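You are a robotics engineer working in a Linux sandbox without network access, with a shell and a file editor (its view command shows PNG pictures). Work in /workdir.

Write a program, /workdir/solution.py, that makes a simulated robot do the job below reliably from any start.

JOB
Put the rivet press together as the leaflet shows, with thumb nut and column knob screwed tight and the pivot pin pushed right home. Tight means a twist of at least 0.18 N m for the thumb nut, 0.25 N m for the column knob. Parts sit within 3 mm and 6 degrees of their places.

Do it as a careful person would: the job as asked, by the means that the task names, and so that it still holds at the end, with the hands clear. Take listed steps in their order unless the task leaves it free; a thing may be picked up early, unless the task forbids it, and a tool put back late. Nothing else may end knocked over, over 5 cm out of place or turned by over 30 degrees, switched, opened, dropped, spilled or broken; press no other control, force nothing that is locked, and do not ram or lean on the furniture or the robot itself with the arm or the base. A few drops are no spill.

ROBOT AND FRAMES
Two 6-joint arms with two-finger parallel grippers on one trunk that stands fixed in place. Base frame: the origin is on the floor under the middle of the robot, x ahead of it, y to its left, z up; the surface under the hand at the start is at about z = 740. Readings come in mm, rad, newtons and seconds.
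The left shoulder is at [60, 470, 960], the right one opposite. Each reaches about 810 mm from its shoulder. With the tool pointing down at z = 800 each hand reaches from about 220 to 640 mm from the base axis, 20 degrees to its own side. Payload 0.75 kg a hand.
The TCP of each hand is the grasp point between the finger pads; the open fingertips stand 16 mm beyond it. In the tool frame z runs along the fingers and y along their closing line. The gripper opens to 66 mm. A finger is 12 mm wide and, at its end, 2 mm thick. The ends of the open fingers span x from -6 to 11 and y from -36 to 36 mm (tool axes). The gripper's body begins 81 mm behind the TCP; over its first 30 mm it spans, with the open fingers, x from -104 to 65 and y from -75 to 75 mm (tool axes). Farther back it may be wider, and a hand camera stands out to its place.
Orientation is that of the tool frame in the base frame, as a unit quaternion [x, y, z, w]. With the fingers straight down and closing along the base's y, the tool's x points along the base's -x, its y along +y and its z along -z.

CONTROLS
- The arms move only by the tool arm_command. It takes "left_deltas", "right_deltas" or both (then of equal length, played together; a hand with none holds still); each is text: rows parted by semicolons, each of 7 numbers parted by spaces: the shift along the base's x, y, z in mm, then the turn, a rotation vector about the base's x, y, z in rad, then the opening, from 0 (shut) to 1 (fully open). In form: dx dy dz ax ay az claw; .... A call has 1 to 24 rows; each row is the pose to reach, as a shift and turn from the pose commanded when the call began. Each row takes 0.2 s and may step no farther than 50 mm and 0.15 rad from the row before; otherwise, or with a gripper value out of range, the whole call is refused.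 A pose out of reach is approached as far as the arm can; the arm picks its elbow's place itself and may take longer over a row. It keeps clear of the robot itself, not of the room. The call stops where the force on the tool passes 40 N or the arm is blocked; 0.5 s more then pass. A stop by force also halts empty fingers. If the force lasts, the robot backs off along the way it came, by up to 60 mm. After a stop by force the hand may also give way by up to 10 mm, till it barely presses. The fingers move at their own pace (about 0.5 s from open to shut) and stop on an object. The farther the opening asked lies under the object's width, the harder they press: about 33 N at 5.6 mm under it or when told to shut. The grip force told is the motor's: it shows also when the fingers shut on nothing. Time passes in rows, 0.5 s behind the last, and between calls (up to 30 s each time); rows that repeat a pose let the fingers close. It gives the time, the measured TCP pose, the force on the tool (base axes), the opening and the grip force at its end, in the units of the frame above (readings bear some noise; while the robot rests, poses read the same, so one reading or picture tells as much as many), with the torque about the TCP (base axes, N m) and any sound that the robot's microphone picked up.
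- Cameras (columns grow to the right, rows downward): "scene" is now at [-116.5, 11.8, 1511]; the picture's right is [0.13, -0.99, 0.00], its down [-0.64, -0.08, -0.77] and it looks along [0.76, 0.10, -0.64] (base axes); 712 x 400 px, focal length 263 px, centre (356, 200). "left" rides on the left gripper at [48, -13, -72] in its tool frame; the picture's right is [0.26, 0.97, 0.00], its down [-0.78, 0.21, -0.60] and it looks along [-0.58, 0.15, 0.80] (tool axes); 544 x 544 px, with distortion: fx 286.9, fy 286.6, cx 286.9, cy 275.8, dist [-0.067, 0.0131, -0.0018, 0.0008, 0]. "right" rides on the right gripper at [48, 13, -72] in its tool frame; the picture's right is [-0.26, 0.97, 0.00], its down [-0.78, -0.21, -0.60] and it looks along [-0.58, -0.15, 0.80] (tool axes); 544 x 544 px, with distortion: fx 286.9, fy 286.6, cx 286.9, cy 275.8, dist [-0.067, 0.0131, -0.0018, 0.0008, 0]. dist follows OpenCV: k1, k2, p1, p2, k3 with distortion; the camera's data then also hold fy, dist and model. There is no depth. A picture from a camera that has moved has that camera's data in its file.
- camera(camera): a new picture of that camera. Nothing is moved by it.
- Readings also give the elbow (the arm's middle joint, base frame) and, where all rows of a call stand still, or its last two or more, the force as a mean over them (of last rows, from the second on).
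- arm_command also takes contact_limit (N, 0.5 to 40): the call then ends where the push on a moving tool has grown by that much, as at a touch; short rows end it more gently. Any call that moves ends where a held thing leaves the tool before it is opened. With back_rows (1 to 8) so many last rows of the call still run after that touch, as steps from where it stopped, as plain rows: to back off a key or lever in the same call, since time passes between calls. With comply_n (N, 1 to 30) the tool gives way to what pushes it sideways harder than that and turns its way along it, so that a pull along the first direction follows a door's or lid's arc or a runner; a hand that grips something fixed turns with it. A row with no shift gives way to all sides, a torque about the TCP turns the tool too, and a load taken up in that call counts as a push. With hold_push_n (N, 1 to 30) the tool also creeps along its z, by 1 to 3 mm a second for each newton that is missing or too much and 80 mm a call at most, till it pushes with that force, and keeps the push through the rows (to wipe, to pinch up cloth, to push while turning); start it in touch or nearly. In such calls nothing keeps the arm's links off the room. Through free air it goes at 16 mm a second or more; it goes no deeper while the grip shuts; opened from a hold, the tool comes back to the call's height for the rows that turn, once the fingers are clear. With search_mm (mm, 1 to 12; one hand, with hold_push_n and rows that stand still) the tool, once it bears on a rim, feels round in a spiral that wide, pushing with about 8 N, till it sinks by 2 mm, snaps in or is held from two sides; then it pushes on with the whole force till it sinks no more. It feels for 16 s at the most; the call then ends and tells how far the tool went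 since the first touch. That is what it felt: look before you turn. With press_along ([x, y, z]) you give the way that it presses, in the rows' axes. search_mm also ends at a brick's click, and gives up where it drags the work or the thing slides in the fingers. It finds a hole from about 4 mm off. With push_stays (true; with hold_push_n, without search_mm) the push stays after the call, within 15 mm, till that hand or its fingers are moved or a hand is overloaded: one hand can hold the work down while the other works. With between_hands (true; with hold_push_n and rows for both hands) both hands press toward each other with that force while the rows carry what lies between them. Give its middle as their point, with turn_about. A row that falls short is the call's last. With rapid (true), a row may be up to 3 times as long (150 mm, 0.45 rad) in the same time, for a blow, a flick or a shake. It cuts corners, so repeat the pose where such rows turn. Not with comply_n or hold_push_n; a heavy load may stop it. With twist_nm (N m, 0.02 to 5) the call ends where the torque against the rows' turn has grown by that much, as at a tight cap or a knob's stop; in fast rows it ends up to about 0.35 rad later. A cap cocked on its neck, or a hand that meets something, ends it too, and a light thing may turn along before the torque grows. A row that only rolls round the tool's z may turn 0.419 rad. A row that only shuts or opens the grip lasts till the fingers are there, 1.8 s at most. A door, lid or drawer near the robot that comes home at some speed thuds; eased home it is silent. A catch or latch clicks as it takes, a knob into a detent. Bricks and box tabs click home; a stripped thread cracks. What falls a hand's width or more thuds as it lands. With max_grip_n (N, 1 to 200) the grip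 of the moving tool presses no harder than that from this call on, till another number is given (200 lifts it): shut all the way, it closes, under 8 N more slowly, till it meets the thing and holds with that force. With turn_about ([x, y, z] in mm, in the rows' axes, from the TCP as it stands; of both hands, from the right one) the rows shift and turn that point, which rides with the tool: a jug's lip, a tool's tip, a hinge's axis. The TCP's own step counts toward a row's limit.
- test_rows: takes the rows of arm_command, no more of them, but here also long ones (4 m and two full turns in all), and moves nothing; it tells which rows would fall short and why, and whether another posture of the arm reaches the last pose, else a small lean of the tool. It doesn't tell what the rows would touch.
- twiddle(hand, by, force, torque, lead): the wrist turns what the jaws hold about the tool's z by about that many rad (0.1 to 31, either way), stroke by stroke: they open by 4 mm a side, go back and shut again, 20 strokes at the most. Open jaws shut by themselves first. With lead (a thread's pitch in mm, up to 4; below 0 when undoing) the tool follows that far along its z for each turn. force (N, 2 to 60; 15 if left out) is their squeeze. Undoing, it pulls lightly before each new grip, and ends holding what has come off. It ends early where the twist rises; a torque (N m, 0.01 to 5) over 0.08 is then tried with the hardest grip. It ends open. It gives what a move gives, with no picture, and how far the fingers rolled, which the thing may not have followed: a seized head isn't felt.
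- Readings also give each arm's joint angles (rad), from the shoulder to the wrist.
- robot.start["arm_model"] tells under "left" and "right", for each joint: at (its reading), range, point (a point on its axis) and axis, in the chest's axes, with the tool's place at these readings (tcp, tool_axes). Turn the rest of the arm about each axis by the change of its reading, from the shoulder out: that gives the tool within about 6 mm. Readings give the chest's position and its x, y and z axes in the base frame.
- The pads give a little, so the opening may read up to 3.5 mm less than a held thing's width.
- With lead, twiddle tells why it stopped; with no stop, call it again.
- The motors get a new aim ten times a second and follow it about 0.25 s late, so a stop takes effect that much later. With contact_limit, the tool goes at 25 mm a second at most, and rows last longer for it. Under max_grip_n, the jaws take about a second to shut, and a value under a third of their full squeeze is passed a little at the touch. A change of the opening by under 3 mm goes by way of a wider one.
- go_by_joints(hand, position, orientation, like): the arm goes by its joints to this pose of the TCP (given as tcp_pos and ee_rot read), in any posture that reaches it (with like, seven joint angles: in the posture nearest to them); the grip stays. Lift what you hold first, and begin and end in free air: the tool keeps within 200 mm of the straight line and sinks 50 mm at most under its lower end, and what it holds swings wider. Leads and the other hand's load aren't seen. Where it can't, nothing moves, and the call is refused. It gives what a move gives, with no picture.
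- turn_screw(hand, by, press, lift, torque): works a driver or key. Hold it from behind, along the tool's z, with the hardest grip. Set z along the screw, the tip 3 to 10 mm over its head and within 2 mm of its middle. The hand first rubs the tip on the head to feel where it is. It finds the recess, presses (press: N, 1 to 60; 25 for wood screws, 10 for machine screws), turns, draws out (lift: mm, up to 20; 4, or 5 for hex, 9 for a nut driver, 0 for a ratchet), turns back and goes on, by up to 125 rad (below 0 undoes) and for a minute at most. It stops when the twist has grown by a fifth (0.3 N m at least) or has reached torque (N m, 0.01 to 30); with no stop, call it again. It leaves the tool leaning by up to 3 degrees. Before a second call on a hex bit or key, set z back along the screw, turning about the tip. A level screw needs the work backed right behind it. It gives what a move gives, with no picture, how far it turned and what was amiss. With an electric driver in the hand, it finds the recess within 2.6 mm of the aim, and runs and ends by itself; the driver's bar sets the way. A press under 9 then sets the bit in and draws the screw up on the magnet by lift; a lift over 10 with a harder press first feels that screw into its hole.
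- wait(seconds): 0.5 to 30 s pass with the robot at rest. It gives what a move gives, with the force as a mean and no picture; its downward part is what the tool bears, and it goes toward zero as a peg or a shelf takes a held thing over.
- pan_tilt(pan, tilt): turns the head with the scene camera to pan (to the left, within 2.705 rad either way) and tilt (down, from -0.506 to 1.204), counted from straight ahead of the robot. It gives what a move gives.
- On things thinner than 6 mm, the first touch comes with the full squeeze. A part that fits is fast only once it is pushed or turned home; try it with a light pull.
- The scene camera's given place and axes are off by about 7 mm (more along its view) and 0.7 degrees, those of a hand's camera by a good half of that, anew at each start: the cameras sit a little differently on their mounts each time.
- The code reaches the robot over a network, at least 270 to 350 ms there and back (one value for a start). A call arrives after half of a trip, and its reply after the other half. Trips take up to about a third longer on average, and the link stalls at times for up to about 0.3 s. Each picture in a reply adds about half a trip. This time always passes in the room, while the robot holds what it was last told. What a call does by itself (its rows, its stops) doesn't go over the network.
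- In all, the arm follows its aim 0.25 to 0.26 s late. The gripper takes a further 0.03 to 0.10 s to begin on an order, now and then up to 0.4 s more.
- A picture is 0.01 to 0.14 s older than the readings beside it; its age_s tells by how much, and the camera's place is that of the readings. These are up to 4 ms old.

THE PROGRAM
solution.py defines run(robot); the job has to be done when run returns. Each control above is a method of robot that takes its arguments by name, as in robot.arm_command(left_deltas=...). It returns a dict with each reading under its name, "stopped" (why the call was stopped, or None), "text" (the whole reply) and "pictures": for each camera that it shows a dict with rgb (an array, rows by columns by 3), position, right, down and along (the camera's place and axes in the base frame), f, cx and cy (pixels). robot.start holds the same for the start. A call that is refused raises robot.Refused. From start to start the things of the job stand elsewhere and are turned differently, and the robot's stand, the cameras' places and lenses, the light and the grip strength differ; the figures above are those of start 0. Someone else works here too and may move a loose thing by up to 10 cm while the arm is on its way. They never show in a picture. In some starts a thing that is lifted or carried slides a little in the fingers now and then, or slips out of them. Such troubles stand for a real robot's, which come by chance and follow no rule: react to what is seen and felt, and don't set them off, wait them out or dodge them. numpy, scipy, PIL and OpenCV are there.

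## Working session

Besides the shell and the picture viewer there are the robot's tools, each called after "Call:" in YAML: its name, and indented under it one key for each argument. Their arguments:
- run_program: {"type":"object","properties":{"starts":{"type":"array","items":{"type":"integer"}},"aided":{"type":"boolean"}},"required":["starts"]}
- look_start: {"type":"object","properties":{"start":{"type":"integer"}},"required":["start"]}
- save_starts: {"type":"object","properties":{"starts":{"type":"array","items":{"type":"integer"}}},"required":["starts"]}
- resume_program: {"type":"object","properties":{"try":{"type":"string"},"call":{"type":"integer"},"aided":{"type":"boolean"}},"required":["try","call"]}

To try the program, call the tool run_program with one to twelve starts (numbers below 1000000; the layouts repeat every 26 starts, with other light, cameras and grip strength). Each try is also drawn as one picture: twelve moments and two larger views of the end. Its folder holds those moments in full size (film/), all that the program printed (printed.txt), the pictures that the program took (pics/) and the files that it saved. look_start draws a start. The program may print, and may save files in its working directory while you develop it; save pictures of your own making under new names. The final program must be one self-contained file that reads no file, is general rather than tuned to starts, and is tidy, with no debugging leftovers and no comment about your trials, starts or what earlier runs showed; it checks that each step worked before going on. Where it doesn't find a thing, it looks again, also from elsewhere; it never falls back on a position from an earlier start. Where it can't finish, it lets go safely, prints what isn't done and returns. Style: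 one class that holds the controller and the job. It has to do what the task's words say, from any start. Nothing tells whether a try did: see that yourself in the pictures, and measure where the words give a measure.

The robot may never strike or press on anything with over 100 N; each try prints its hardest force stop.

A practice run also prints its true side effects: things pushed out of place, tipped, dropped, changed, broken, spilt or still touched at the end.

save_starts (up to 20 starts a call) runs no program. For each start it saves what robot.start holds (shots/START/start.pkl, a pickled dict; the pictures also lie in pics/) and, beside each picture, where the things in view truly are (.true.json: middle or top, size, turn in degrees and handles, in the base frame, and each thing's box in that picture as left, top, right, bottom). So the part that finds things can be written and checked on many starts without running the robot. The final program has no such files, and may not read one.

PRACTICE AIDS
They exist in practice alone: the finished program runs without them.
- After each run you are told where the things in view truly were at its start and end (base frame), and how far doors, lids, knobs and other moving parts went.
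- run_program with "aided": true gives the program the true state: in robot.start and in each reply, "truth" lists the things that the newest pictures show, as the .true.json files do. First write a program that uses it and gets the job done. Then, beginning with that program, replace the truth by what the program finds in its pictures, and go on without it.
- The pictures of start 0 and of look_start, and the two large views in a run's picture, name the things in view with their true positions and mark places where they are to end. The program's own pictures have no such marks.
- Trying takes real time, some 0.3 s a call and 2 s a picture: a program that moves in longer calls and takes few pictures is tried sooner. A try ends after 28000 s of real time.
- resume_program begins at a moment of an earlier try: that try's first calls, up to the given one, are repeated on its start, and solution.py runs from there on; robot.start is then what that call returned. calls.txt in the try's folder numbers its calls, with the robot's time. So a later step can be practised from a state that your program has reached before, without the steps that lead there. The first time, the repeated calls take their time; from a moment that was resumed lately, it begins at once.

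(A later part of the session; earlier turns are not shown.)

Call:
run_program:
  starts: [26,27,29,31,33,35,36,39,46,48,50,51]
  aided: true

```text
start 26: the program ran to its end; ended at 490 s after 221 calls; force stops 0; side effects: none; picture: runs/044_start26/film.png
truly, at the start (base frame, mm): press foot middle [558.0, 46.0, 805.0], turned -87.0 degrees; brass die middle [551.0, 183.0, 763.0], turned -145.0 degrees; edge guide middle [412.0, 189.0, 755.0], turned 169.0 degrees; column spacer middle [681.0, 329.0, 758.0], turned 10.0 degrees; press head middle [443.0, -82.0, 792.0], turned -112.0 degrees; return spring middle [715.0, -203.0, 753.0], turned -27.0 degrees; press ram middle [611.0, -353.0, 785.0], turned -24.0 degrees; press lever middle [539.0, -287.0, 785.0], turned -87.0 degrees; pivot pin middle [469.0, -205.0, 765.0], turned 165.0 degrees; thumb nut middle [523.0, 348.0, 767.0], turned -97.0 degrees; column knob middle [557.0, 286.0, 764.0], turned 172.0 degrees; ram board middle [535.0, -212.0, 759.0], turned -87.0 degrees; die board middle [543.0, 280.0, 750.0], turned -90.0 degrees
truly, at the end (base frame, mm): press foot middle [320.0, 112.0, 805.0], turned -104.0 degrees; brass die middle [271.0, 124.0, 780.0], turned -158.0 degrees; edge guide middle [312.0, 114.0, 780.0], turned -104.0 degrees; column spacer middle [681.0, 329.0, 758.0], turned 10.0 degrees; press head middle [443.0, -82.0, 792.0], turned -112.0 degrees; return spring middle [715.0, -203.0, 753.0], turned -27.0 degrees; press ram middle [611.0, -353.0, 785.0], turned -24.0 degrees; press lever middle [539.0, -287.0, 785.0], turned -87.0 degrees; pivot pin middle [469.0, -205.0, 765.0], turned 166.0 degrees; thumb nut middle [523.0, 348.0, 767.0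], turned -97.0 degrees; column knob middle [557.0, 286.0, 764.0], turned 172.0 degrees; die board middle [543.0, 280.0, 750.0], turned -90.0 degrees; ram board middle [535.0, -212.0, 759.0], turned -87.0 degrees
Not mounted: thumb nut, spacer, head, knob, spring, ram, lever, pin

start 27: the program ran to its end; ended at 491 s after 221 calls; force stops 0; side effects: press foot is still touched; picture: runs/044_start27/film.png
truly, at the start (base frame, mm): press foot middle [569.0, 80.0, 805.0], turned 155.0 degrees; brass die middle [450.0, 354.0, 763.0], turned -60.0 degrees; edge guide middle [384.0, 425.0, 761.0], turned 5.0 degrees; column spacer middle [394.0, 213.0, 772.0], turned -93.0 degrees; press head middle [363.0, -103.0, 758.0], turned -179.0 degrees; return spring middle [356.0, 140.0, 753.0], turned -16.0 degrees; press ram middle [632.0, -380.0, 785.0], turned -123.0 degrees; press lever middle [543.0, -245.0, 785.0], turned -90.0 degrees; pivot pin middle [478.0, -159.0, 765.0], turned 158.0 degrees; thumb nut middle [517.0, 306.0, 767.0], turned 77.0 degrees; column knob middle [678.0, 343.0, 758.0], turned 95.0 degrees; ram board middle [543.0, -170.0, 759.0], turned -90.0 degrees; die board middle [536.0, 340.0, 750.0], turned -90.0 degrees
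truly, at the end (base frame, mm): press foot middle [551.0, 78.0, 805.0], turned 166.0 degrees; brass die middle [450.0, 354.0, 763.0], turned -60.0 degrees; edge guide middle [384.0, 425.0, 761.0], turned 5.0 degrees; column spacer middle [394.0, 213.0, 772.0], turned -93.0 degrees; press head middle [363.0, -103.0, 758.0], turned -179.0 degrees; return spring middle [342.0, 321.0, 753.0], turned 14.0 degrees; press ram middle [632.0, -380.0, 785.0], turned -123.0 degrees; press lever middle [543.0, -245.0, 785.0], turned -90.0 degrees; pivot pin middle [478.0, -159.0, 765.0], turned 158.0 degrees; thumb nut middle [517.0, 306.0, 767.0], turned 77.0 degrees; die board middle [536.0, 340.0, 750.0], turned -90.0 degrees; leaflet middle [798.0, 134.0, 873.0], turned -94.0 degrees; ram board middle [543.0, -170.0, 759.0], turned -90.0 degrees

start 29: the program ran to its end; ended at 585 s after 258 calls; force stops 0; side effects: none; picture: runs/044_start29/film.png
truly, at the start (base frame, mm): press foot middle [569.0, 11.0, 805.0], turned -85.0 degrees; brass die middle [397.0, 121.0, 754.0], turned 65.0 degrees; edge guide middle [402.0, 335.0, 756.0], turned 47.0 degrees; column spacer middle [700.0, 259.0, 772.0], turned -13.0 degrees; press head middle [604.0, -200.0, 793.0], turned -95.0 degrees; return spring middle [482.0, -113.0, 753.0], turned -16.0 degrees; press ram middle [422.0, -62.0, 785.0], turned 74.0 degrees; press lever middle [543.0, -357.0, 785.0], turned -87.0 degrees; pivot pin middle [473.0, -275.0, 765.0], turned 165.0 degrees; thumb nut middle [507.0, 132.0, 767.0], turned 176.0 degrees; column knob middle [673.0, 134.0, 758.0], turned -137.0 degrees; ram board middle [538.0, -282.0, 759.0], turned -87.0 degrees; die board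 middle [543.0, 230.0, 750.0], turned -90.0 degrees
truly, at the end (base frame, mm): press foot middle [306.0, 87.0, 805.0], turned -105.0 degrees; brass die middle [257.0, 100.0, 780.0], turned 60.0 degrees; edge guide middle [298.0, 89.0, 780.0], turned -105.0 degrees; column spacer middle [700.0, 259.0, 772.0], turned -13.0 degrees; press head middle [604.0, -200.0, 793.0], turned -95.0 degrees; return spring middle [482.0, -113.0, 753.0], turned -16.0 degrees; press ram middle [322.0, -143.0, 785.0], turned 89.0 degrees; press lever middle [543.0, -357.0, 785.0], turned -87.0 degrees; pivot pin middle [473.0, -275.0, 765.0], turned 165.0 degrees; thumb nut middle [290.0, 48.0, 796.0], turned -164.0 degrees; column knob middle [673.0, 134.0, 758.0], turned -137.0 degrees; die board middle [545.0, 236.0, 750.0], turned -92.0 degrees; ram board middle [538.0, -282.0, 759.0], turned -87.0 degrees

start 31: the program ran to its end; ended at 370 s after 146 calls; force stops 0; side effects: none; picture: runs/044_start31/film.png
truly, at the start (base frame, mm): press foot middle [443.0, -4.0, 805.0], turned -4.0 degrees; brass die middle [684.0, 323.0, 754.0], turned -135.0 degrees; edge guide middle [525.0, 367.0, 763.0], turned -106.0 degrees; column spacer middle [554.0, 262.0, 781.0], turned -126.0 degrees; press head middle [551.0, -165.0, 793.0], turned -93.0 degrees; return spring middle [610.0, -313.0, 762.0], turned 9.0 degrees; press ram middle [400.0, -171.0, 785.0], turned -167.0 degrees; press lever middle [549.0, -360.0, 785.0], turned -89.0 degrees; pivot pin middle [482.0, -275.0, 765.0], turned 163.0 degrees; thumb nut middle [616.0, 6.0, 758.0], turned 104.0 degrees; column knob middle [625.0, 90.0, 759.0], turned 23.0 degrees; die board middle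 [543.0, 230.0, 750.0], turned -90.0 degrees; ram board middle [548.0, -285.0, 759.0], turned -89.0 degrees
truly, at the end (base frame, mm): press foot middle [396.0, -9.0, 805.0], turned -30.0 degrees; brass die middle [684.0, 323.0, 754.0], turned -135.0 degrees; column spacer middle [554.0, 262.0, 781.0], turned -126.0 degrees; press head middle [551.0, -165.0, 793.0], turned -93.0 degrees; return spring middle [610.0, -313.0, 762.0], turned 9.0 degrees; press ram middle [400.0, -171.0, 785.0], turned -167.0 degrees; press lever middle [549.0, -360.0, 785.0], turned -89.0 degrees; pivot pin middle [482.0, -275.0, 765.0], turned 163.0 degrees; thumb nut middle [616.0, 6.0, 758.0], turned 104.0 degrees; column knob middle [625.0, 90.0, 759.0], turned 23.0 degrees; ram board middle [548.0, -285.0, 759.0], turned -89.0 degrees; die board middle [543.0, 230.0, 750.0], turned -90.0 degrees

start 33: the program ran to its end; ended at 1180 s after 603 calls; force stops 0; side effects: press knob is still touched; picture: runs/044_start33/film.png
truly, at the start (base frame, mm): press foot middle [578.0, -91.0, 805.0], turned -98.0 degrees; brass die middle [400.0, -53.0, 754.0], turned -69.0 degrees; edge guide middle [556.0, 191.0, 765.0], turned 91.0 degrees; column spacer middle [619.0, 266.0, 781.0], turned 8.0 degrees; press head middle [579.0, -206.0, 793.0], turned -94.0 degrees; return spring middle [629.0, -304.0, 762.0], turned 161.0 degrees; press ram middle [404.0, -145.0, 785.0], turned -46.0 degrees; press lever middle [537.0, -395.0, 785.0], turned -90.0 degrees; pivot pin middle [472.0, -309.0, 765.0], turned 163.0 degrees; thumb nut middle [613.0, 19.0, 758.0], turned -74.0 degrees; column knob middle [642.0, 134.0, 764.0], turned 79.0 degrees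; navy mesh sample middle [259.0, 655.0, 757.0]; beige mesh sample middle [538.0, 659.0, 756.0]; ram board middle [537.0, -320.0, 759.0], turned -90.0 degrees
truly, at the end (base frame, mm): press foot middle [313.0, 117.0, 805.0], turned -124.0 degrees; brass die middle [272.0, 145.0, 780.0], turned 62.0 degrees; edge guide middle [307.0, 121.0, 780.0], turned -124.0 degrees; column spacer middle [359.0, 87.0, 796.0], turned -34.0 degrees; press head middle [314.0, 117.0, 871.0], turned -124.0 degrees; return spring middle [629.0, -304.0, 762.0], turned 161.0 degrees; press ram middle [398.0, -218.0, 750.0], turned -8.0 degrees; press lever middle [537.0, -395.0, 785.0], turned -90.0 degrees; pivot pin middle [472.0, -309.0, 765.0], turned 172.0 degrees; thumb nut middle [286.0, 85.0, 790.0], turned -66.0 degrees; column knob middle [359.0, 86.0, 883.0], turned 55.0 degrees; die board middle [545.0, 183.0, 750.0], turned -90.0 degrees

start 35: the program ran to its end; ended at 691 s after 341 calls; force stops 1, the hardest at 40 N; side effects: none; picture: runs/044_start35/film.png
truly, at the start (base frame, mm): press foot middle [425.0, -41.0, 805.0], turned 86.0 degrees; brass die middle [528.0, 136.0, 763.0], turned -122.0 degrees; edge guide middle [419.0, 222.0, 762.0], turned -55.0 degrees; column spacer middle [566.0, 411.0, 772.0], turned 104.0 degrees; press head middle [371.0, -302.0, 784.0], turned -151.0 degrees; return spring middle [612.0, -58.0, 753.0], turned 75.0 degrees; press ram middle [672.0, -319.0, 785.0], turned 137.0 degrees; press lever middle [543.0, -345.0, 785.0], turned -90.0 degrees; pivot pin middle [478.0, -259.0, 765.0], turned 156.0 degrees; thumb nut middle [560.0, 231.0, 767.0], turned -15.0 degrees; column knob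 middle [614.0, 128.0, 764.0], turned 127.0 degrees; ram board middle [543.0, -270.0, 759.0], turned -90.0 degrees; die board middle [543.0, 230.0, 750.0], turned -90.0 degrees
truly, at the end (base frame, mm): press foot middle [329.0, 163.0, 805.0], turned -169.0 degrees; brass die middle [528.0, 136.0, 763.0], turned -122.0 degrees; edge guide middle [324.0, 400.0, 756.0], turned -90.0 degrees; column spacer middle [566.0, 411.0, 772.0], turned 104.0 degrees; press head middle [371.0, -302.0, 784.0], turned -151.0 degrees; return spring middle [612.0, -58.0, 753.0], turned 75.0 degrees; press ram middle [672.0, -319.0, 785.0], turned 137.0 degrees; press lever middle [543.0, -345.0, 785.0], turned -90.0 degrees; pivot pin middle [478.0, -259.0, 765.0], turned 156.0 degrees; thumb nut middle [560.0, 231.0, 767.0], turned -15.0 degrees; column knob middle [614.0, 128.0, 764.0], turned 127.0 degrees; die board middle [543.0, 230.0, 750.0], turned -90.0 degrees; ram board middle [543.0, -270.0, 759.0], turned -90.0 degrees

start 36: the program ran to its end; ended at 981 s after 473 calls; force stops 0; side effects: none; picture: runs/044_start36/film.png
truly, at the start (base frame, mm): press foot middle [392.0, 72.0, 805.0], turned -117.0 degrees; brass die middle [408.0, 409.0, 754.0], turned 76.0 degrees; edge guide middle [383.0, 278.0, 756.0], turned -150.0 degrees; column spacer middle [467.0, 459.0, 781.0], turned -45.0 degrees; press head middle [607.0, 81.0, 784.0], turned -12.0 degrees; return spring middle [543.0, -99.0, 762.0], turned 127.0 degrees; press ram middle [496.0, -362.0, 785.0], turned -4.0 degrees; press lever middle [543.0, -245.0, 785.0], turned -90.0 degrees; pivot pin middle [478.0, -159.0, 765.0], turned 156.0 degrees; thumb nut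 middle [512.0, 250.0, 767.0], turned 138.0 degrees; column knob middle [569.0, 365.0, 764.0], turned 52.0 degrees; die board middle [554.0, 352.0, 750.0], turned -91.0 degrees; ram board middle [543.0, -170.0, 759.0], turned -90.0 degrees
truly, at the end (base frame, mm): press foot middle [321.0, 102.0, 805.0], turned -112.0 degrees; brass die middle [274.0, 121.0, 780.0], turned 23.0 degrees; edge guide middle [313.0, 106.0, 780.0], turned -112.0 degrees; column spacer middle [371.0, 82.0, 796.0], turned -22.0 degrees; press head middle [323.0, 102.0, 871.0], turned -113.0 degrees; return spring middle [274.0, 121.0, 873.0], turned 158.0 degrees; press ram middle [381.0, -185.0, 750.0], turned 124.0 degrees; press lever middle [543.0, -246.0, 785.0], turned -89.0 degrees; pivot pin middle [478.0, -159.0, 765.0], turned 165.0 degrees; thumb nut middle [300.0, 65.0, 790.0], turned -170.0 degrees; column knob middle [372.0, 82.0, 875.0], turned 168.0 degrees; ram board middle [543.0, -170.0, 759.0], turned -90.0 degrees; die board middle [554.0, 352.0, 750.0], turned -91.0 degrees

start 39: the program ran to its end; ended at 402 s after 163 calls; force stops 0; side effects: none; picture: runs/044_start39/film.png
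truly, at the start (base frame, mm): press foot middle [426.0, -37.0, 805.0], turned -77.0 degrees; brass die middle [541.0, 138.0, 763.0], turned -162.0 degrees; edge guide middle [559.0, 342.0, 765.0], turned 12.0 degrees; column spacer middle [385.0, 141.0, 758.0], turned 172.0 degrees; press head middle [584.0, -183.0, 793.0], turned -70.0 degrees; return spring middle [395.0, -265.0, 753.0], turned -178.0 degrees; press ram middle [699.0, -351.0, 785.0], turned 169.0 degrees; press lever middle [543.0, -345.0, 785.0], turned -90.0 degrees; pivot pin middle [478.0, -259.0, 765.0], turned 161.0 degrees; thumb nut middle [524.0, 77.0, 758.0], turned 33.0 degrees; column knob middle [630.0, 216.0, 764.0], turned 103.0 degrees; navy mesh sample middle [259.0, 705.0, 757.0]; beige mesh sample middle [538.0, 709.0, 756.0]; ram board middle [543.0, -270.0, 759.0], turned -90.0 degrees
truly, at the end (base frame, mm): press foot middle [424.0, -31.0, 805.0], turned -80.0 degrees; edge guide middle [559.0, 342.0, 765.0], turned 12.0 degrees; column spacer middle [270.0, 375.0, 772.0], turned -31.0 degrees; press head middle [584.0, -183.0, 793.0], turned -70.0 degrees; return spring middle [395.0, -265.0, 753.0], turned -178.0 degrees; press ram middle [699.0, -351.0, 785.0], turned 169.0 degrees; press lever middle [543.0, -345.0, 785.0], turned -90.0 degrees; pivot pin middle [478.0, -259.0, 765.0], turned 161.0 degrees; column knob middle [630.0, 216.0, 764.0], turned 103.0 degrees; die board middle [543.0, 230.0, 750.0], turned -90.0 degrees; ram board middle [543.0, -270.0, 759.0], turned -90.0 degrees; leaflet middle [796.0, 14.0, 873.0], turned -86.0 degrees

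start 46: the program ran to its end; ended at 395 s after 168 calls; force stops 0; side effects: none; picture: runs/044_start46/film.png
truly, at the start (base frame, mm): press foot middle [403.0, 186.0, 805.0], turned -8.0 degrees; brass die middle [636.0, 491.0, 763.0], turned -97.0 degrees; edge guide middle [548.0, 238.0, 756.0], turned -80.0 degrees; column spacer middle [385.0, 537.0, 758.0], turned -144.0 degrees; press head middle [324.0, -19.0, 784.0], turned -19.0 degrees; return spring middle [579.0, 141.0, 753.0], turned -9.0 degrees; press ram middle [650.0, 143.0, 785.0], turned 76.0 degrees; press lever middle [543.0, -145.0, 785.0], turned -90.0 degrees; pivot pin middle [478.0, -59.0, 765.0], turned 156.0 degrees; thumb nut middle [561.0, 359.0, 767.0], turned 45.0 degrees; column knob middle [663.0, 222.0, 755.0], turned 82.0 degrees; ram board middle [543.0, -70.0, 759.0], turned -90.0 degrees; die board middle [548.0, 453.0, 750.0], turned -85.0 degrees
truly, at the end (base frame, mm): press foot middle [392.0, 149.0, 805.0], turned -10.0 degrees; brass die middle [636.0, 491.0, 763.0], turned -97.0 degrees; edge guide middle [548.0, 238.0, 756.0], turned -80.0 degrees; column spacer middle [385.0, 537.0, 758.0], turned -144.0 degrees; press head middle [371.0, -295.0, 784.0], turned -60.0 degrees; return spring middle [579.0, 141.0, 753.0], turned -9.0 degrees; press ram middle [650.0, 143.0, 785.0], turned 76.0 degrees; press lever middle [543.0, -145.0, 785.0], turned -90.0 degrees; pivot pin middle [478.0, -59.0, 765.0], turned 156.0 degrees; column knob middle [663.0, 222.0, 755.0], turned 82.0 degrees; ram board middle [543.0, -70.0, 759.0], turned -90.0 degrees

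start 48: the program ran to its end; ended at 1088 s after 370 calls; force stops 0; side effects: none; picture: runs/044_start48/film.png
truly, at the start (base frame, mm): press foot middle [542.0, 86.0, 805.0], turned -83.0 degrees; brass die middle [377.0, 12.0, 754.0], turned 179.0 degrees; edge guide middle [447.0, 363.0, 765.0], turned -87.0 degrees; column spacer middle [326.0, 252.0, 772.0], turned 104.0 degrees; press head middle [521.0, 8.0, 777.0], turned 81.0 degrees; return spring middle [538.0, -289.0, 762.0], turned -157.0 degrees; press ram middle [555.0, -165.0, 794.0], turned 45.0 degrees; press lever middle [524.0, -245.0, 785.0], turned -99.0 degrees; pivot pin middle [474.0, -149.0, 765.0], turned 148.0 degrees; thumb nut middle [565.0, 344.0, 767.0], turned 25.0 degrees; column knob middle [660.0, 252.0, 755.0], turned 7.0 degrees; ram board middle [536.0, -171.0, 759.0], turned -99.0 degrees; die board middle [543.0, 330.0, 750.0], turned -90.0 degrees
truly, at the end (base frame, mm): press foot middle [397.0, 122.0, 805.0], turned -89.0 degrees; brass die middle [361.0, 39.0, 754.0], turned 153.0 degrees; edge guide middle [447.0, 363.0, 765.0], turned -87.0 degrees; column spacer middle [326.0, 252.0, 772.0], turned 104.0 degrees; press head middle [391.0, 41.0, 776.0], turned 110.0 degrees; return spring middle [538.0, -289.0, 762.0], turned -157.0 degrees; press ram middle [555.0, -165.0, 794.0], turned 45.0 degrees; press lever middle [524.0, -245.0, 785.0], turned -99.0 degrees; pivot pin middle [474.0, -149.0, 765.0], turned 148.0 degrees; thumb nut middle [565.0, 344.0, 767.0], turned 25.0 degrees; column knob middle [660.0, 252.0, 755.0], turned 7.0 degrees; die board middle [543.0, 330.0, 750.0], turned -90.0 degrees; ram board middle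 [536.0, -171.0, 759.0], turned -99.0 degrees

start 50: the program ran to its end; ended at 411 s after 169 calls; force stops 0; side effects: press foot is still touched; picture: runs/044_start50/film.png
truly, at the start (base frame, mm): press foot middle [467.0, 185.0, 805.0], turned 74.0 degrees; brass die middle [433.0, 545.0, 754.0], turned 137.0 degrees; edge guide middle [394.0, 346.0, 756.0], turned 40.0 degrees; column spacer middle [639.0, 442.0, 781.0], turned 176.0 degrees; press head middle [545.0, 15.0, 793.0], turned -90.0 degrees; return spring middle [395.0, -96.0, 753.0], turned -144.0 degrees; press ram middle [612.0, 108.0, 785.0], turned -109.0 degrees; press lever middle [543.0, -145.0, 785.0], turned -90.0 degrees; pivot pin middle [478.0, -59.0, 765.0], turned 160.0 degrees; thumb nut middle [524.0, 248.0, 758.0], turned -91.0 degrees; column knob middle [615.0, 348.0, 764.0], turned -127.0 degrees; ram board middle [543.0, -70.0, 759.0], turned -90.0 degrees; die board middle [543.0, 430.0, 750.0], turned -90.0 degrees
truly, at the end (base frame, mm): press foot middle [357.0, 152.0, 805.0], turned 16.0 degrees; brass die middle [433.0, 545.0, 754.0], turned 137.0 degrees; edge guide middle [394.0, 346.0, 756.0], turned 40.0 degrees; column spacer middle [639.0, 442.0, 781.0], turned 176.0 degrees; press head middle [545.0, 15.0, 793.0], turned -90.0 degrees; return spring middle [395.0, -96.0, 753.0], turned -144.0 degrees; press ram middle [612.0, 108.0, 785.0], turned -109.0 degrees; press lever middle [543.0, -145.0, 785.0], turned -90.0 degrees; pivot pin middle [478.0, -59.0, 765.0], turned 160.0 degrees; thumb nut middle [524.0, 248.0, 758.0], turned -91.0 degrees; column knob middle [615.0, 348.0, 764.0], turned -127.0 degrees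; ram board middle [543.0, -70.0, 759.0], turned -90.0 degrees; die board middle [543.0, 430.0, 750.0], turned -90.0 degrees; leaflet middle [781.0, 53.0, 873.0], turned -95.0 degrees

start 51: the program ran to its end; ended at 1180 s after 562 calls; force stops 0; side effects: press spring is still touched; press head is still touched; picture: runs/044_start51/film.png
truly, at the start (base frame, mm): press foot middle [579.0, -31.0, 805.0], turned -166.0 degrees; brass die middle [401.0, -115.0, 754.0], turned -146.0 degrees; edge guide middle [452.0, 266.0, 767.0], turned -151.0 degrees; column spacer middle [348.0, 19.0, 772.0], turned -116.0 degrees; press head middle [545.0, -185.0, 793.0], turned -90.0 degrees; return spring middle [438.0, 60.0, 753.0], turned 13.0 degrees; press ram middle [634.0, -294.0, 794.0], turned -1.0 degrees; press lever middle [543.0, -345.0, 785.0], turned -90.0 degrees; pivot pin middle [478.0, -259.0, 765.0], turned 160.0 degrees; thumb nut middle [546.0, 183.0, 767.0], turned -91.0 degrees; column knob middle [581.0, 111.0, 764.0], turned -71.0 degrees; ram board middle [543.0, -270.0, 759.0], turned -90.0 degrees; die board middle [547.0, 233.0, 750.0], turned -91.0 degrees
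truly, at the end (base frame, mm): press foot middle [329.0, 105.0, 805.0], turned -129.0 degrees; brass die middle [290.0, 136.0, 780.0], turned 178.0 degrees; edge guide middle [322.0, 110.0, 780.0], turned -129.0 degrees; column spacer middle [372.0, 70.0, 796.0], turned -129.0 degrees; press head middle [330.0, 103.0, 871.0], turned -129.0 degrees; return spring middle [291.0, 135.0, 878.0], turned 6.0 degrees; press ram middle [634.0, -294.0, 794.0], turned -1.0 degrees; press lever middle [543.0, -345.0, 785.0], turned -90.0 degrees; pivot pin middle [478.0, -259.0, 765.0], turned 163.0 degrees; thumb nut middle [299.0, 75.0, 790.0], turned -36.0 degrees; column knob middle [372.0, 70.0, 875.0], turned -54.0 degrees; die board middle [546.0, 234.0, 750.0], turned -91.0 degrees
```

```bash
cd /workdir; for d in runs/044_*; do echo "== $d"; grep -E "SETBACK|END|Error|FOUND|WAY|DRAGGED|SEATED|LIMIT|STOP stopped.*force" $d/out.txt | sed -E 's/ +/ /g' | cut -c1-210; done
```

```text
== runs/044_start26
 39 85 FOUND die:12 guide:11 thumb:557 space:12 head:10 knob:11 sprin:11 ram:8 lever:9 pin:9
 39 85 WAY from (519+44j) cost 2.7 ['l(471,58,-95)', 'l(325,94,-102)', 'l(276,120,-109)'] []
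 56 145 SETBACK the foot is not where it should be @ ['bring_foot', 'drag', 'sighted']
 94 230 FOUND 
 94 230 WAY from (308+103j) cost 0.5 ['l(299,106,-100)', 'l(291,110,-101)', 'l(275,123,-106)'] []
 112 271 DRAGGED off [6.0 3.2 -0.1 | -0.0 -0.1 2.6] mis 0.18 [320.0, 112.0] z[740.0, 870.0] y-104.0 t0
 144 326 SEATED die [-0.4 -0.1 -0.7 | -0.8 0.2 -44.8] [271.0, 124.0] z[766.0, 794.0] y-158.0 t0
 217 471 SEATED guide [-0.6 0.8 0.3 | 0.3 -0.5 -0.1] [312.0, 114.0] z[764.0, 796.0] y-104.0 t0
 217 471 SETBACK no grip brings it to its place @ ['install', 'plan']
 221 490 SETBACK no grip brings it to its place @ ['install', 'plan']
 221 490 SETBACK no grip brings it to its place @ ['install', 'plan']
 221 490 SETBACK no grip brings it to its place @ ['install', 'plan']
 221 490 SETBACK no grip brings it to its place @ ['install', 'plan']
 221 490 SETBACK no grip brings it to its place @ ['install', 'plan']
 221 490 END ['die', 'guide'] cpu 108 real 1061
== runs/044_start27
 39 82 FOUND die:6 guide:7 thumb:6 space:5 head:4 knob:7 sprin:6 ram:5 lever:4 pin:4
 39 82 WAY from (595+126j) cost 7.6 ['l(448,117,-131)', 'l(429,87,-112)', 'l(275,124,-106)'] ['spring']
 71 166 DRAGGED off [251.2 -30.6 -0.1 | -0.0 -0.0 -99.1] mis 86.60 [568.0, 80.0] z[740.0, 870.0] y155.0 t0
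 71 166 WAY from (595+126j) cost 4.2 ['l(445,122,-130)', 'l(426,88,-109)', 'l(273,122,-104)'] []
 84 187 DRAGGED off [251.1 -29.6 -0.0 | -0.0 -0.0 -99.8] mis 85.55 [567.0, 79.0] z[740.0, 870.0] y156.0 t0
 84 187 WAY from (593+126j) cost 4.1 ['l(439,120,-128)', 'l(423,90,-110)', 'l(273,122,-104)'] []
 97 208 DRAGGED off [249.1 -30.6 -0.0 | -0.0 -0.0 -99.0] mis 84.18 [565.0, 79.0] z[740.0, 870.0] y157.0 t0
 97 208 WAY from (590+125j) cost 4.0 ['l(440,120,-129)', 'l(420,87,-108)', 'l(274,123,-105)'] []
 110 228 DRAGGED off [246.9 -31.3 -0.1 | -0.0 0.0 -97.0] mis 82.95 [564.0, 78.0] z[740.0, 870.0] y158.0 t0
 110 228 WAY from (588+125j) cost 3.9 ['l(440,121,-129)', 'l(420,88,-109)', 'l(274,121,-104)'] []
 120 244 SETBACK the foot is not where it should be @ ['bring_foot', 'drag', 'sighted']
 159 331 FOUND 
 159 331 WAY from (579+125j) cost 3.7 ['l(440,117,-130)', 'l(423,88,-111)', 'l(273,122,-105)'] []
 170 367 SETBACK the foot is not where it should be @ ['bring_foot', 'drag', 'sighted']
 209 453 FOUND 
 209 453 WAY from (574+126j) cost 3.5 ['l(445,118,-132)', 'l(426,89,-113)', 'l(274,121,-105)'] []
 220 488 SETBACK the foot is not where it should be @ ['bring_foot', 'drag', 'sighted']
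 221 491 LIMIT
 221 491 END [] cpu 104 real 1074
== runs/044_start29
 39 83 FOUND die:5 guide:4 thumb:4 space:3 head:6 knob:3 sprin:6 ram:4 lever:7 pin:7
 39 83 WAY from (518+3j) cost 13.7 ['r(421,-30,-76)', 'l(284,143,-133)', 'l(270,113,-115)'] ['die', 'ram']
 89 201 DRAGGED off [5.6 -5.2 0.1 | -0.1 -0.0 -2.0] mis 38.81 [478.0, -18.0] z[740.0, 870.0] y-78.0 t0
 89 201 WAY from (426-34j) cost 3.4 ['l(400,3,-98)', 'l(280,141,-132)', 'l(270,113,-116)'] []
 109 243 DRAGGED off [-1.7 -4.2 -0.1 | 0.0 -0.0 10.9] mis 0.30 [316.0, 93.0] z[740.0, 870.0] y-105.0 t0
 140 297 SEATED die [-0.1 -0.1 -0.2 | -1.3 0.0 134.9] [267.0, 107.0] z[766.0, 794.0] y62.0 t0
 174 362 SEATED guide [0.2 0.2 0.2 | 0.6 -0.3 -0.2] [308.0, 96.0] z[764.0, 796.0] y-105.0 t0
 205 433 SETBACK the foot is not where it should be @ ['install', 'mount', 'insert', 'catch_thread', 'review', 'sighted']
 209 453 SETBACK stopped in row 24 (left hand): the held thing left the tool; the commanded pose is now the measured one @ ['clear_hands', 'unload', 'put_down', 'travel', 'expect_free']
 247 536 FOUND thumb:5
 257 584 SETBACK stopped in row 6 (left hand): the held thing left the tool; the commanded pose is now the measured one @ ['install', 'mount', 'hover', 'travel', 'expect_free']
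 258 585 LIMIT
 258 585 END ['die', 'guide'] cpu 129 real 1199
== runs/044_start31
 39 85 FOUND die:4 guide:3 thumb:2 space:3 head:2 knob:2 sprin:4 ram:3 lever:4 pin:4
 39 85 WAY from (441-54j) cost 6.0 ['r(351,-62,-45)', 'l(300,159,-144)', 'l(273,119,-118)'] []
 49 132 SETBACK the foot is not where it should be @ ['bring_foot', 'drag', 'sighted']
 87 217 FOUND 
 87 217 WAY from (392-61j) cost 3.9 ['l(313,-16,-68)', 'l(325,114,-135)', 'l(272,118,-119)'] []
 97 250 SETBACK the foot is not where it should be @ ['bring_foot', 'drag', 'sighted']
 135 336 FOUND 
 135 336 WAY from (383-58j) cost 3.9 ['l(304,1,-76)', 'l(325,127,-141)', 'l(274,119,-120)'] []
 145 368 SETBACK the foot is not where it should be @ ['bring_foot', 'drag', 'sighted']
 146 370 LIMIT
 146 370 END [] cpu 83 real 766
== runs/044_start33
 39 81 FOUND die:5 guide:3 thumb:4 space:3 head:7 knob:4 sprin:7 ram:5 lever:7 pin:7
 39 81 WAY from (527-88j) cost 16.7 ['r(374,-102,-88)', 'l(313,214,-165)', 'l(268,120,-115)'] ['die', 'ram']
 68 161 SETBACK stopped in row 9 (right hand): the held thing left the tool; the commanded pose is now the measured one @ ['bring_foot', 'set_aside', 'put_down', 'travel', 'expect_free']
 106 239 FOUND ram:6
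 106 239 WAY from (527-89j) cost 10.0 ['r(378,-101,-88)', 'l(309,206,-163)', 'l(270,121,-118)'] []
 119 272 DRAGGED off [16.6 -12.6 -0.2 | -0.1 -0.0 -1.5] mis 47.38 [447.0, -108.0] z[740.0, 870.0] y-90.0 t0
 119 272 WAY from (394-113j) cost 7.6 ['l(367,-76,-107)', 'l(313,217,-166)', 'l(268,117,-114)'] []
 138 314 DRAGGED off [17.4 66.1 0.1 | 0.0 -0.1 -38.8] mis 5.19 [333.0, 165.0] z[740.0, 870.0] y-153.0 t0
 138 314 WAY from (308+208j) cost 1.3 ['l(287,185,-136)', 'l(277,165,-125)', 'l(272,131,-107)'] []
 158 350 DRAGGED off [-7.8 -2.8 -0.1 | -0.0 0.0 -16.3] mis 0.41 [314.0, 116.0] z[740.0, 870.0] y-123.0 t0
 192 414 SEATED die [-0.3 -0.0 -0.4 | 0.5 -0.1 -74.9] [272.0, 143.0] z[766.0, 794.0] y63.0 t0
 226 477 SEATED guide [-0.1 -0.6 0.8 | -0.3 -0.2 0.1] [308.0, 120.0] z[764.0, 796.0] y-123.0 t0
 326 671 SEATED thumb nut [0.1 -0.1 0.2 | 0.1 -0.2 0.6] [285.0, 85.0] z[772.0, 808.0] y-66.0 t0
 368 744 SEATED spacer [0.3 0.1 0.8 | -0.1 -0.2 -180.0] [359.0, 87.0] z[764.0, 828.0] y-34.0 t0
 405 815 SEATED head [-0.2 0.2 0.2 | -0.8 -1.3 -0.1] [314.0, 117.0] z[825.0, 916.0] y-124.0 t2
 552 1079 SETBACK it does not go in @ ['install', 'mount', 'insert']
 603 1180 LIMIT
 603 1180 END ['die', 'guide', 'thumb nut', 'spacer', 'head'] cpu 114 real 2410
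== runs/044_start35
 39 84 FOUND die:5 guide:4 thumb:4 space:3 head:9 knob:5 sprin:8 ram:10 lever:10 pin:8
 39 84 WAY from (469-48j) cost 9.0 ['l(348,98,177)', 'l(298,239,-166)', 'l(272,116,-117)'] []
 52 136 DRAGGED off [99.4 -137.0 0.2 | 0.2 0.1 -147.6] mis 64.20 [422.0, -34.0] z[740.0, 870.0] y89.0 t0
 52 136 WAY from (465-38j) cost 8.7 ['l(355,78,168)', 'l(296,240,-166)', 'l(272,118,-119)'] []
 65 159 DRAGGED off [92.1 -164.2 0.0 | 0.1 -0.0 -104.1] mis 51.03 [407.0, -15.0] z[740.0, 870.0] y104.0 t0
 65 159 WAY from (450-6j) cost 7.5 ['l(345,84,175)', 'l(296,258,-168)', 'l(270,118,-116)'] []
 78 183 DRAGGED off [56.1 -86.6 -0.0 | 0.1 0.0 -116.9] mis 32.64 [376.0, 12.0] z[740.0, 870.0] y128.0 t0
 78 183 WAY from (411+40j) cost 6.7 ['l(359,72,160)', 'l(294,244,-167)', 'l(271,114,-117)'] []
 90 204 DRAGGED off [29.9 -61.8 -0.2 | -0.1 0.0 -95.5] mis 21.33 [350.0, 31.0] z[740.0, 870.0] y148.0 t0
 90 204 WAY from (372+71j) cost 7.8 ['l(343,76,163)', 'l(293,275,-170)', 'l(273,121,-121)'] []
 106 233 DRAGGED off [4.7 15.4 -0.1 | -0.1 -0.0 -70.6] mis 10.65 [325.0, 113.0] z[740.0, 870.0] y169.0 t0
 106 233 WAY from (330+160j) cost 7.5 ['l(345,246,170)', 'l(290,241,-161)', 'l(269,127,-113)'] ['guide']
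 137 286 SETBACK the foot is not where it should be @ ['bring_foot', 'drag', 'sighted']
 175 370 FOUND 
 175 370 WAY from (322+242j) cost 3.6 ['l(313,258,-177)', 'l(285,245,-161)', 'l(272,125,-115)'] []
 190 407 DRAGGED off [-14.0 98.6 -0.0 | -0.0 -0.1 -58.2] mis 12.64 [306.0, 207.0] z[740.0, 870.0] y-173.0 t0
 190 407 WAY from (298+252j) cost 5.2 ['l(341,272,164)', 'l(286,275,-166)', 'l(274,123,-114)'] []
 203 428 DRAGGED off [2.6 112.1 0.2 | -0.0 -0.0 -70.7] mis 16.45 [324.0, 218.0] z[740.0, 870.0] y175.0 t0
 203 428 WAY from (326+264j) cost 3.8 ['l(315,268,-179)', 'l(287,258,-163)', 'l(272,127,-114)'] []
 217 454 STOP stopped in row 23 (left hand): the force on the tool passed its limit at 40 N (the readings are from after the stop); the commanded pose is now the measured one
 222 460 DRAGGED off [-16.3 5.7 -0.1 | -0.1 0.0 -36.8] mis 3.08 [303.0, 117.0] z[740.0, 870.0] y-151.0 t0
 222 460 WAY from (277+156j) cost 4.2 ['l(358,200,164)', 'l(286,228,-158)', 'l(267,121,-113)'] []
 235 482 DRAGGED off [5.2 20.5 -0.0 | -0.1 -0.0 -48.9] mis 4.44 [320.0, 127.0] z[740.0, 870.0] y-161.0 t0
 235 482 WAY from (302+170j) cost 3.5 ['l(350,203,171)', 'l(290,219,-158)', 'l(270,121,-115)'] []
 248 504 DRAGGED off [24.6 43.2 0.0 | -0.0 -0.0 -62.1] mis 8.45 [341.0, 147.0] z[740.0, 870.0] y-176.0 t0
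 248 504 WAY from (337+193j) cost 2.0 ['l(310,205,-163)', 'l(282,184,-145)', 'l(269,119,-113)'] []
 263 528 DRAGGED off [-4.5 44.5 -0.1 | -0.0 -0.0 -44.1] mis 4.63 [312.0, 148.0] z[740.0, 870.0] y-158.0 t0
 263 528 WAY from (291+190j) cost 3.6 ['l(343,220,173)', 'l(287,228,-158)', 'l(270,121,-113)'] []
 273 545 SETBACK the foot is not where it should be @ ['bring_foot', 'drag', 'sighted']
 311 629 FOUND 
 311 629 WAY from (319+211j) cost 2.1 ['l(295,205,-157)', 'l(283,190,-148)', 'l(269,119,-114)'] []
 330 671 DRAGGED off [-5.3 47.5 -0.1 | -0.0 -0.0 -42.5] mis 4.65 [312.0, 148.0] z[740.0, 870.0] y-157.0 t0
 330 671 WAY from (290+192j) cost 3.6 ['l(331,219,179)', 'l(288,228,-159)', 'l(271,122,-116)'] []
 340 688 SETBACK the foot is not where it should be @ ['bring_foot', 'drag', 'sighted']
 341 691 LIMIT
 341 691 END [] cpu 124 real 1316
== runs/044_start36
 39 82 FOUND die:5 guide:3 thumb:5 space:5 head:5 knob:5 sprin:5 ram:5 lever:5 pin:5
 39 82 WAY from (350+96j) cost 0.8 ['l(330,105,-116)', 'l(310,111,-114)', 'l(276,120,-111)'] []
 57 140 DRAGGED off [-0.9 -0.2 -0.2 | -0.0 0.0 -2.2] mis 0.03 [318.0, 100.0] z[740.0, 870.0] y-114.0 t0
 88 195 SEATED die [-0.0 -0.4 -1.0 | -0.3 1.0 149.9] [273.0, 120.0] z[766.0, 794.0] y21.0 t0
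 120 247 SEATED guide [-0.2 0.5 0.4 | 0.3 -0.2 -0.1] [311.0, 104.0] z[764.0, 796.0] y-114.0 t0
 200 407 SEATED thumb nut [-0.0 -0.1 0.7 | 0.5 -0.4 0.1] [297.0, 64.0] z[772.0, 808.0] y-172.0 t0
 200 407 SETBACK there is no clear way for the right hand @ ['install', 'pick', 'go_home', 'travel']
 244 489 SEATED spacer [-0.1 0.1 0.8 | 0.3 -0.8 -179.7] [368.0, 78.0] z[764.0, 828.0] y-24.0 t0
 286 587 SEATED head [-0.2 0.1 0.1 | -0.3 -1.5 0.0] [319.0, 100.0] z[825.0, 916.0] y-114.0 t2
 365 752 SEATED knob [0.4 0.3 1.3 | 0.1 0.3 -0.9] [372.0, 82.0] z[860.0, 890.0] y168.0 t0
 412 831 SEATED spring [0.1 -1.0 -0.4 | -1.1 0.6 44.9] [274.0, 121.0] z[859.0, 886.0] y158.0 t0
 425 866 SETBACK stopped in row 22 (right hand): the held thing left the tool; the commanded pose is now the measured one @ ['install', 'mount', 'hover', 'travel', 'expect_free']
 463 947 FOUND ram:5
 472 979 SETBACK stopped in row 8 (right hand): the held thing left the tool; the commanded pose is now the measured one @ ['install', 'pick', 'expect_free']
 473 981 LIMIT
 473 981 END ['die', 'guide', 'thumb nut', 'spacer', 'head', 'knob', 'spring'] cpu 97 real 2128
== runs/044_start39
 39 84 FOUND die:2 guide:2 thumb:2 space:2 head:3 knob:2 sprin:4 ram:5 lever:5 pin:4
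 39 84 WAY from (379-50j) cost 6.7 ['l(350,106,-143)', 'l(286,149,-133)', 'l(271,117,-115)'] ['spacer']
 47 132 SETBACK stopped in row 9 (left hand): the held thing left the tool; the commanded pose is now the measured one @ ['bring_foot', 'set_aside', 'pick', 'expect_free']
 85 215 FOUND space:2
 85 215 WAY from (378-50j) cost 6.7 ['l(343,121,-146)', 'l(285,148,-132)', 'l(271,120,-115)'] ['spacer']
 114 283 SETBACK the foot is not where it should be @ ['bring_foot', 'drag', 'sighted']
 152 368 FOUND 
 152 368 WAY from (378-48j) cost 2.9 ['l(349,110,-144)', 'l(283,146,-131)', 'l(270,118,-115)'] []
 162 400 SETBACK the foot is not where it should be @ ['bring_foot', 'drag', 'sighted']
 163 402 LIMIT
 163 402 END [] cpu 83 real 754
== runs/044_start46
 39 83 FOUND die:8 guide:7 thumb:7 space:6 head:6 knob:7 sprin:7 ram:7 lever:8 pin:8
 39 83 WAY from (402+134j) cost 11.8 ['l(363,128,-27)', 'l(351,-44,-9)', 'l(264,123,-98)'] ['head']
 68 163 SETBACK the foot is not where it should be @ ['bring_foot', 'drag', 'sighted']
 106 244 FOUND 
 106 244 WAY from (397+131j) cost 6.4 ['l(370,130,-23)', 'l(361,-41,-7)', 'l(266,124,-98)'] []
 116 275 SETBACK the foot is not where it should be @ ['bring_foot', 'drag', 'sighted']
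 154 357 FOUND 
 154 357 WAY from (395+129j) cost 6.4 ['l(370,125,-22)', 'l(358,-40,-8)', 'l(266,122,-97)'] []
 167 392 SETBACK the foot is not where it should be @ ['bring_foot', 'drag', 'sighted']
 168 395 LIMIT
 168 395 END [] cpu 80 real 899
== runs/044_start48
 39 83 FOUND die:3 guide:5 thumb:5 space:4 head:4 knob:5 sprin:5 ram:4 lever:4 pin:4
 39 83 WAY from (496+81j) cost 3.0 ['l(478,89,-88)', 'l(270,115,-96)', 'l(272,129,-104)'] ['head']
 56 142 DRAGGED off [80.1 5.2 -0.1 | 0.0 -0.0 14.8] mis 8.18 [397.0, 122.0] z[740.0, 870.0] y-89.0 t0
 93 222 FOUND head:NONE
 127 325 FOUND head:NONE
 161 429 FOUND head:NONE
 161 429 SETBACK not to be found: head @ ['bring_foot', 'survey']
 197 534 FOUND head:NONE
 231 638 FOUND head:NONE
 265 742 FOUND head:NONE
 265 742 SETBACK not to be found: head @ ['survey']
 301 848 FOUND head:NONE
 335 951 FOUND head:NONE
 369 1056 FOUND head:NONE
 369 1056 SETBACK not to be found: head @ ['survey']
 370 1088 LIMIT
 370 1088 END [] cpu 636 real 2291
== runs/044_start50
 39 86 FOUND die:4 guide:3 thumb:3 space:4 head:2 knob:3 sprin:1 ram:3 lever:2 pin:2
 39 86 WAY from (517+173j) cost 11.5 ['l(344,109,-14)', 'l(311,-83,-10)', 'l(262,124,-103)'] []
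 52 139 DRAGGED off [116.5 62.7 0.0 | -0.1 0.1 160.8] mis 61.16 [426.0, 176.0] z[740.0, 870.0] y58.0 t0
 52 139 WAY from (470+150j) cost 9.7 ['l(339,99,-13)', 'l(309,-89,-10)', 'l(264,125,-102)'] []
 65 162 DRAGGED off [85.0 50.9 -0.1 | -0.1 -0.0 141.7] mis 44.96 [397.0, 165.0] z[740.0, 870.0] y40.0 t0
 65 162 WAY from (430+127j) cost 9.0 ['l(339,104,-10)', 'l(307,-96,-9)', 'l(260,124,-104)'] []
 75 180 SETBACK the foot is not where it should be @ ['bring_foot', 'drag', 'sighted']
 113 264 FOUND 
 113 264 WAY from (401+113j) cost 8.9 ['l(341,106,-6)', 'l(305,-96,-9)', 'l(262,122,-102)'] []
 123 295 SETBACK the foot is not where it should be @ ['bring_foot', 'drag', 'sighted']
 161 379 FOUND 
 161 379 WAY from (373+105j) cost 7.4 ['r(332,-11,-8)', 'r(282,-25,-31)', 'l(263,124,-104)'] []
 168 409 SETBACK the fingers missed the foot @ ['bring_foot', 'drag', 'take_hold']
 169 410 LIMIT
 169 410 END [] cpu 84 real 782
== runs/044_start51
 39 86 FOUND die:7 guide:8 thumb:8 space:5 head:9 knob:9 sprin:7 ram:10 lever:10 pin:9
 39 86 WAY from (572+10j) cost 18.1 ['l(494,5,-131)', 'l(453,17,-123)', 'l(274,114,-119)'] ['spacer', 'spring']
 88 200 DRAGGED off [173.1 -103.4 -0.0 | -0.1 0.0 -22.9] mis 71.19 [541.0, -36.0] z[740.0, 870.0] y-142.0 t0
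 88 200 WAY from (514-3j) cost 4.2 ['l(444,15,-124)', 'l(283,132,-126)', 'l(271,119,-116)'] []
 101 223 DRAGGED off [174.4 -119.3 -0.2 | -0.2 0.0 -9.9] mis 63.26 [527.0, -33.0] z[740.0, 870.0] y-135.0 t0
 101 223 WAY from (495-4j) cost 3.4 ['l(446,14,-126)', 'l(288,132,-127)', 'l(273,120,-117)'] []
 118 255 DRAGGED off [160.7 -120.9 -0.1 | 0.1 -0.0 -4.6] mis 40.56 [481.0, -14.0] z[740.0, 870.0] y-126.0 t0
 118 255 WAY from (445+10j) cost 2.5 ['l(365,76,-129)', 'l(293,135,-129)', 'l(272,121,-117)'] []
 135 291 SETBACK the foot is not where it should be @ ['bring_foot', 'drag', 'sighted']
 173 376 FOUND 
 206 450 SEATED die [0.3 1.3 -0.5 | 1.2 -0.3 -75.1] [291.0, 134.0] z[766.0, 794.0] y180.0 t0
 239 516 SEATED guide [-0.3 -0.1 0.3 | -0.0 -0.2 0.0] [324.0, 108.0] z[764.0, 796.0] y-128.0 t0
 323 688 SEATED thumb nut [-0.1 0.1 0.2 | 0.0 -0.5 1.0] [299.0, 75.0] z[772.0, 808.0] y-36.0 t0
 364 761 SEATED spacer [0.4 -0.2 0.4 | -0.3 0.7 180.0] [372.0, 70.0] z[764.0, 828.0] y-129.0 t0
 402 844 SEATED head [0.0 0.4 -0.1 | -1.2 -1.3 -0.1] [330.0, 104.0] z[825.0, 916.0] y-129.0 t2
 495 1049 SEATED knob [0.1 0.1 1.2 | -0.3 0.3 0.2] [372.0, 70.0] z[860.0, 890.0] y-54.0 t0
 562 1180 LIMIT
 562 1180 END ['die', 'guide', 'thumb nut', 'spacer', 'head', 'knob'] cpu 131 real 2408
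```

```bash
cd /workdir; grep -h -B0 -A0 -E "DRAG |pulled" runs/044_start{26,27,29,31,33,36,39,46,48,51}/out.txt | sed -E 's/ +/ /g; s/\.[0-9] / /g; s/\[ /[/g' | cut -c1-150 | head -90; sed -n '/DRAG /,/SETBACK/p' runs/044_start39/out.txt | head -14 | cut -c1-200
```

```text
 39 85 DRAG left [11, 11, 11] tilt 20
--
 46 129 pulled [-22 6 14. ] F [28 -7 -3.5] lag [7 3 1 | 0 -0 0.2] gap 31.9
--
 50 138 pulled [-23 5 14. ] F [25 -1 -2.1] lag [4 1 3 | -0 -0 0.3] gap 31.8
--
 54 144 pulled [-20 11 14. ] F [-0 2 -0.2] lag [-1 -9 4 | 0 1 -0.5] gap 0.1
--
 94 230 DRAG left [11, 11, 11] tilt 10
--
 101 258 pulled [-22 8 14. ] F [23 -11 -5.5] lag [1 1 0 | 0 -0 -1.6] gap 32.1
--
 104 261 pulled [-21 9 14. ] F [23 -12 -3.7] lag [2 1 0 | 0 -0 -1.4] gap 32.0
--
 107 265 pulled [-17 14 14. ] F [20 -16 -5. ] lag [5 2 1 | 0 -0 -1.4] gap 32.1
--
 57 141 DRAG left [11, 11, 11] tilt 10
--
 66 161 pulled [-17 -1 14. ] F [-6 3 1.4] lag [119 7 5 | -0 0 -63.1] gap 0.0
--
 71 166 DRAG left [11, 11, 11] tilt 20
--
 79 181 pulled [-18. -0 14. ] F [4 -3 0.3] lag [105 -7 5 | -0 0 -62.3] gap 0.1
--
 84 187 DRAG left [11, 11, 11] tilt 20
--
 92 202 pulled [-18 -0 14. ] F [-2 3 -0.7] lag [111 -4 8 | -0 0 -63.7] gap 0.0
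--
 97 208 DRAG left [11, 11, 11] tilt 10
--
 105 222 pulled [-18 -0 14. ] F [4 -3 -0.8] lag [119 3 10 | -0 0 -62.8] gap 0.0
--
 110 228 DRAG left [11, 11, 11] tilt 10
--
 118 243 pulled [-18. -0 14. ] F [-5 4 -0.4] lag [96 -14 12 | -0 0 -56.1] gap 0.0
--
 159 331 DRAG left [11, 11, 11] tilt 10
--
 168 366 pulled [-17 -1 14. ] F [-0 1 -0.6] lag [92 -2 0 | -0 0 -56.0] gap 0.0
--
 209 453 DRAG left [11, 11, 11] tilt 10
--
 218 487 pulled [-17 -1 14. ] F [2 -2 0.2] lag [80 -7 -1 | -0 1 -50.8] gap 0.0
--
 76 175 DRAG right [11] tilt 40
--
 84 195 pulled [-22 -7 14. ] F [23 3 -7.7] lag [5 -4 2 | 0 0 -1.4] gap 31.8
--
 89 201 DRAG left [11, 11, 11] tilt 20
--
 97 223 pulled [-11 16. 14. ] F [17. -19. -7.6] lag [5 0 1 | -0 -0 0.1] gap 31.7
--
 101 233 pulled [-15 17 14. ] F [17 -18. -10.8] lag [3 -0 4 | -0 -0 0.6] gap 31.1
--
 104 237 pulled [-5 -15 14. ] F [3 5 -10.4] lag [-3 -8 5 | -0 -0 -2.3] gap 31.3
--
 39 85 DRAG right [11] tilt 10
--
 47 131 pulled [-19 -1 14. ] F [1 1 0.7] lag [-1 12 0 | -0 1 10.6] gap 0.3
--
 87 217 DRAG left [11, 11, 11] tilt 20
--
 95 249 pulled [-15. 8 14. ] F [0 -1 0.3] lag [34 -35 3 | 0 0 28.0] gap 0.1
--
 135 336 DRAG left [11, 11, 11] tilt 20
--
 143 366 pulled [-13 10 14. ] F [1 -3 -0.4] lag [33 -36 0 | 0 0 28.9] gap 0.3
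--
 106 239 DRAG right [11] tilt 20
--
 114 267 pulled [-23 -2 14. ] F [26 -2 -3.3] lag [17 -13 3 | 0 -0 -2.1] gap 31.7
--
 119 272 DRAG left [11, 11, 11] tilt 40
--
 128 295 pulled [-12 17. 14. ] F [18 -18 -8.6] lag [6 0 1 | -0 -0 1.2] gap 31.6
--
 133 309 pulled [-4 22 14. ] F [6. -23 -2. ] lag [1 -7 6 | -1 -0 1.8] gap 31.1
--
 138 314 DRAG left [11, 11, 11] tilt 10
--
 146 336 pulled [-11 -12. 14. ] F [1 18 -3.4] lag [-1 -1 1 | 0 0 -0.5] gap 31.8
--
 149 339 pulled [-7 -15 14. ] F [-2 21 -3.8] lag [-4 -3 3 | -0 0 -0.1] gap 31.7
--
 153 344 pulled [-2 -16 14. ] F [0 1 -0.2] lag [-6 -21 11 | -2 -0 -1.6] gap 0.0
--
 39 82 DRAG left [11, 11, 11] tilt 10
--
 46 126 pulled [-22. 9 14. ] F [23 -11. -7.7] lag [-0 1 0 | 0 -0 -1.2] gap 31.8
--
 104   266 DRAG left [11, 11, 11] tilt 10
 106   272 look l [-0.4 -2.6 -1.6 | 0.1 0.1 0.3] foot:0.59/3.2 ramboa:0.65/3.7 lever:0.71/0.6 pin:0.54/0.9 head:0.69/1.1 spring:0.53/1.7
 108   275 look l [-0.0 -0.0 -0.1 | -0.1 -0.1 0.0] foot:0.58/1.4 ramboa:0.68/1.1 lever:0.67/1.0 pin:0.54/1.4 spring:0.52/0.5 head:0.76/1.0
 111   281 take over left
 112   282 STOP stopped in row 7 (left hand): the held thing left the tool; the commanded pose is now the measured one
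 112   282   pulled [-4.  19.5 14. ] F [ 2.9 -3.3  0.7] lag [43.2 -136.3 -0.3 | 0.9 -0.4 58.3] gap 0.1
 114   283 look l [0.0 0.0 0.0 | 0.0 0.0 0.0] !foot:0.15/3.6
 114   283 SETBACK the foot is not where it should be @ ['bring_foot', 'drag', 'sighted']
 152   368 DRAG left [11, 11, 11] tilt 10
 154   388 look l [0.1 -1.1 -2.1 | 0.0 0.1 -0.1] foot:0.61/2.6 ramboa:0.64/2.3 lever:0.74/0.8 pin:0.60/1.2 spring:0.58/1.3 head:0.65/1.4
 156   391 look l [-0.1 0.2 -0.9 | 0.1 0.1 -0.0] foot:0.52/2.4 ramboa:0.69/2.4 lever:0.73/0.4 pin:0.57/1.1 spring:0.59/1.2 head:0.73/0.4
 159   398 take over left
 160   399 STOP stopped in row 8 (left hand): the held thing left the tool; the commanded pose is now the measured one
 160   399   pulled [-3.6 19.3 14. ] F [-4.4  5.8  0.6] lag [35.5 -117.9 3.4 | 1.0 0.5 52.3] gap 0.0
```

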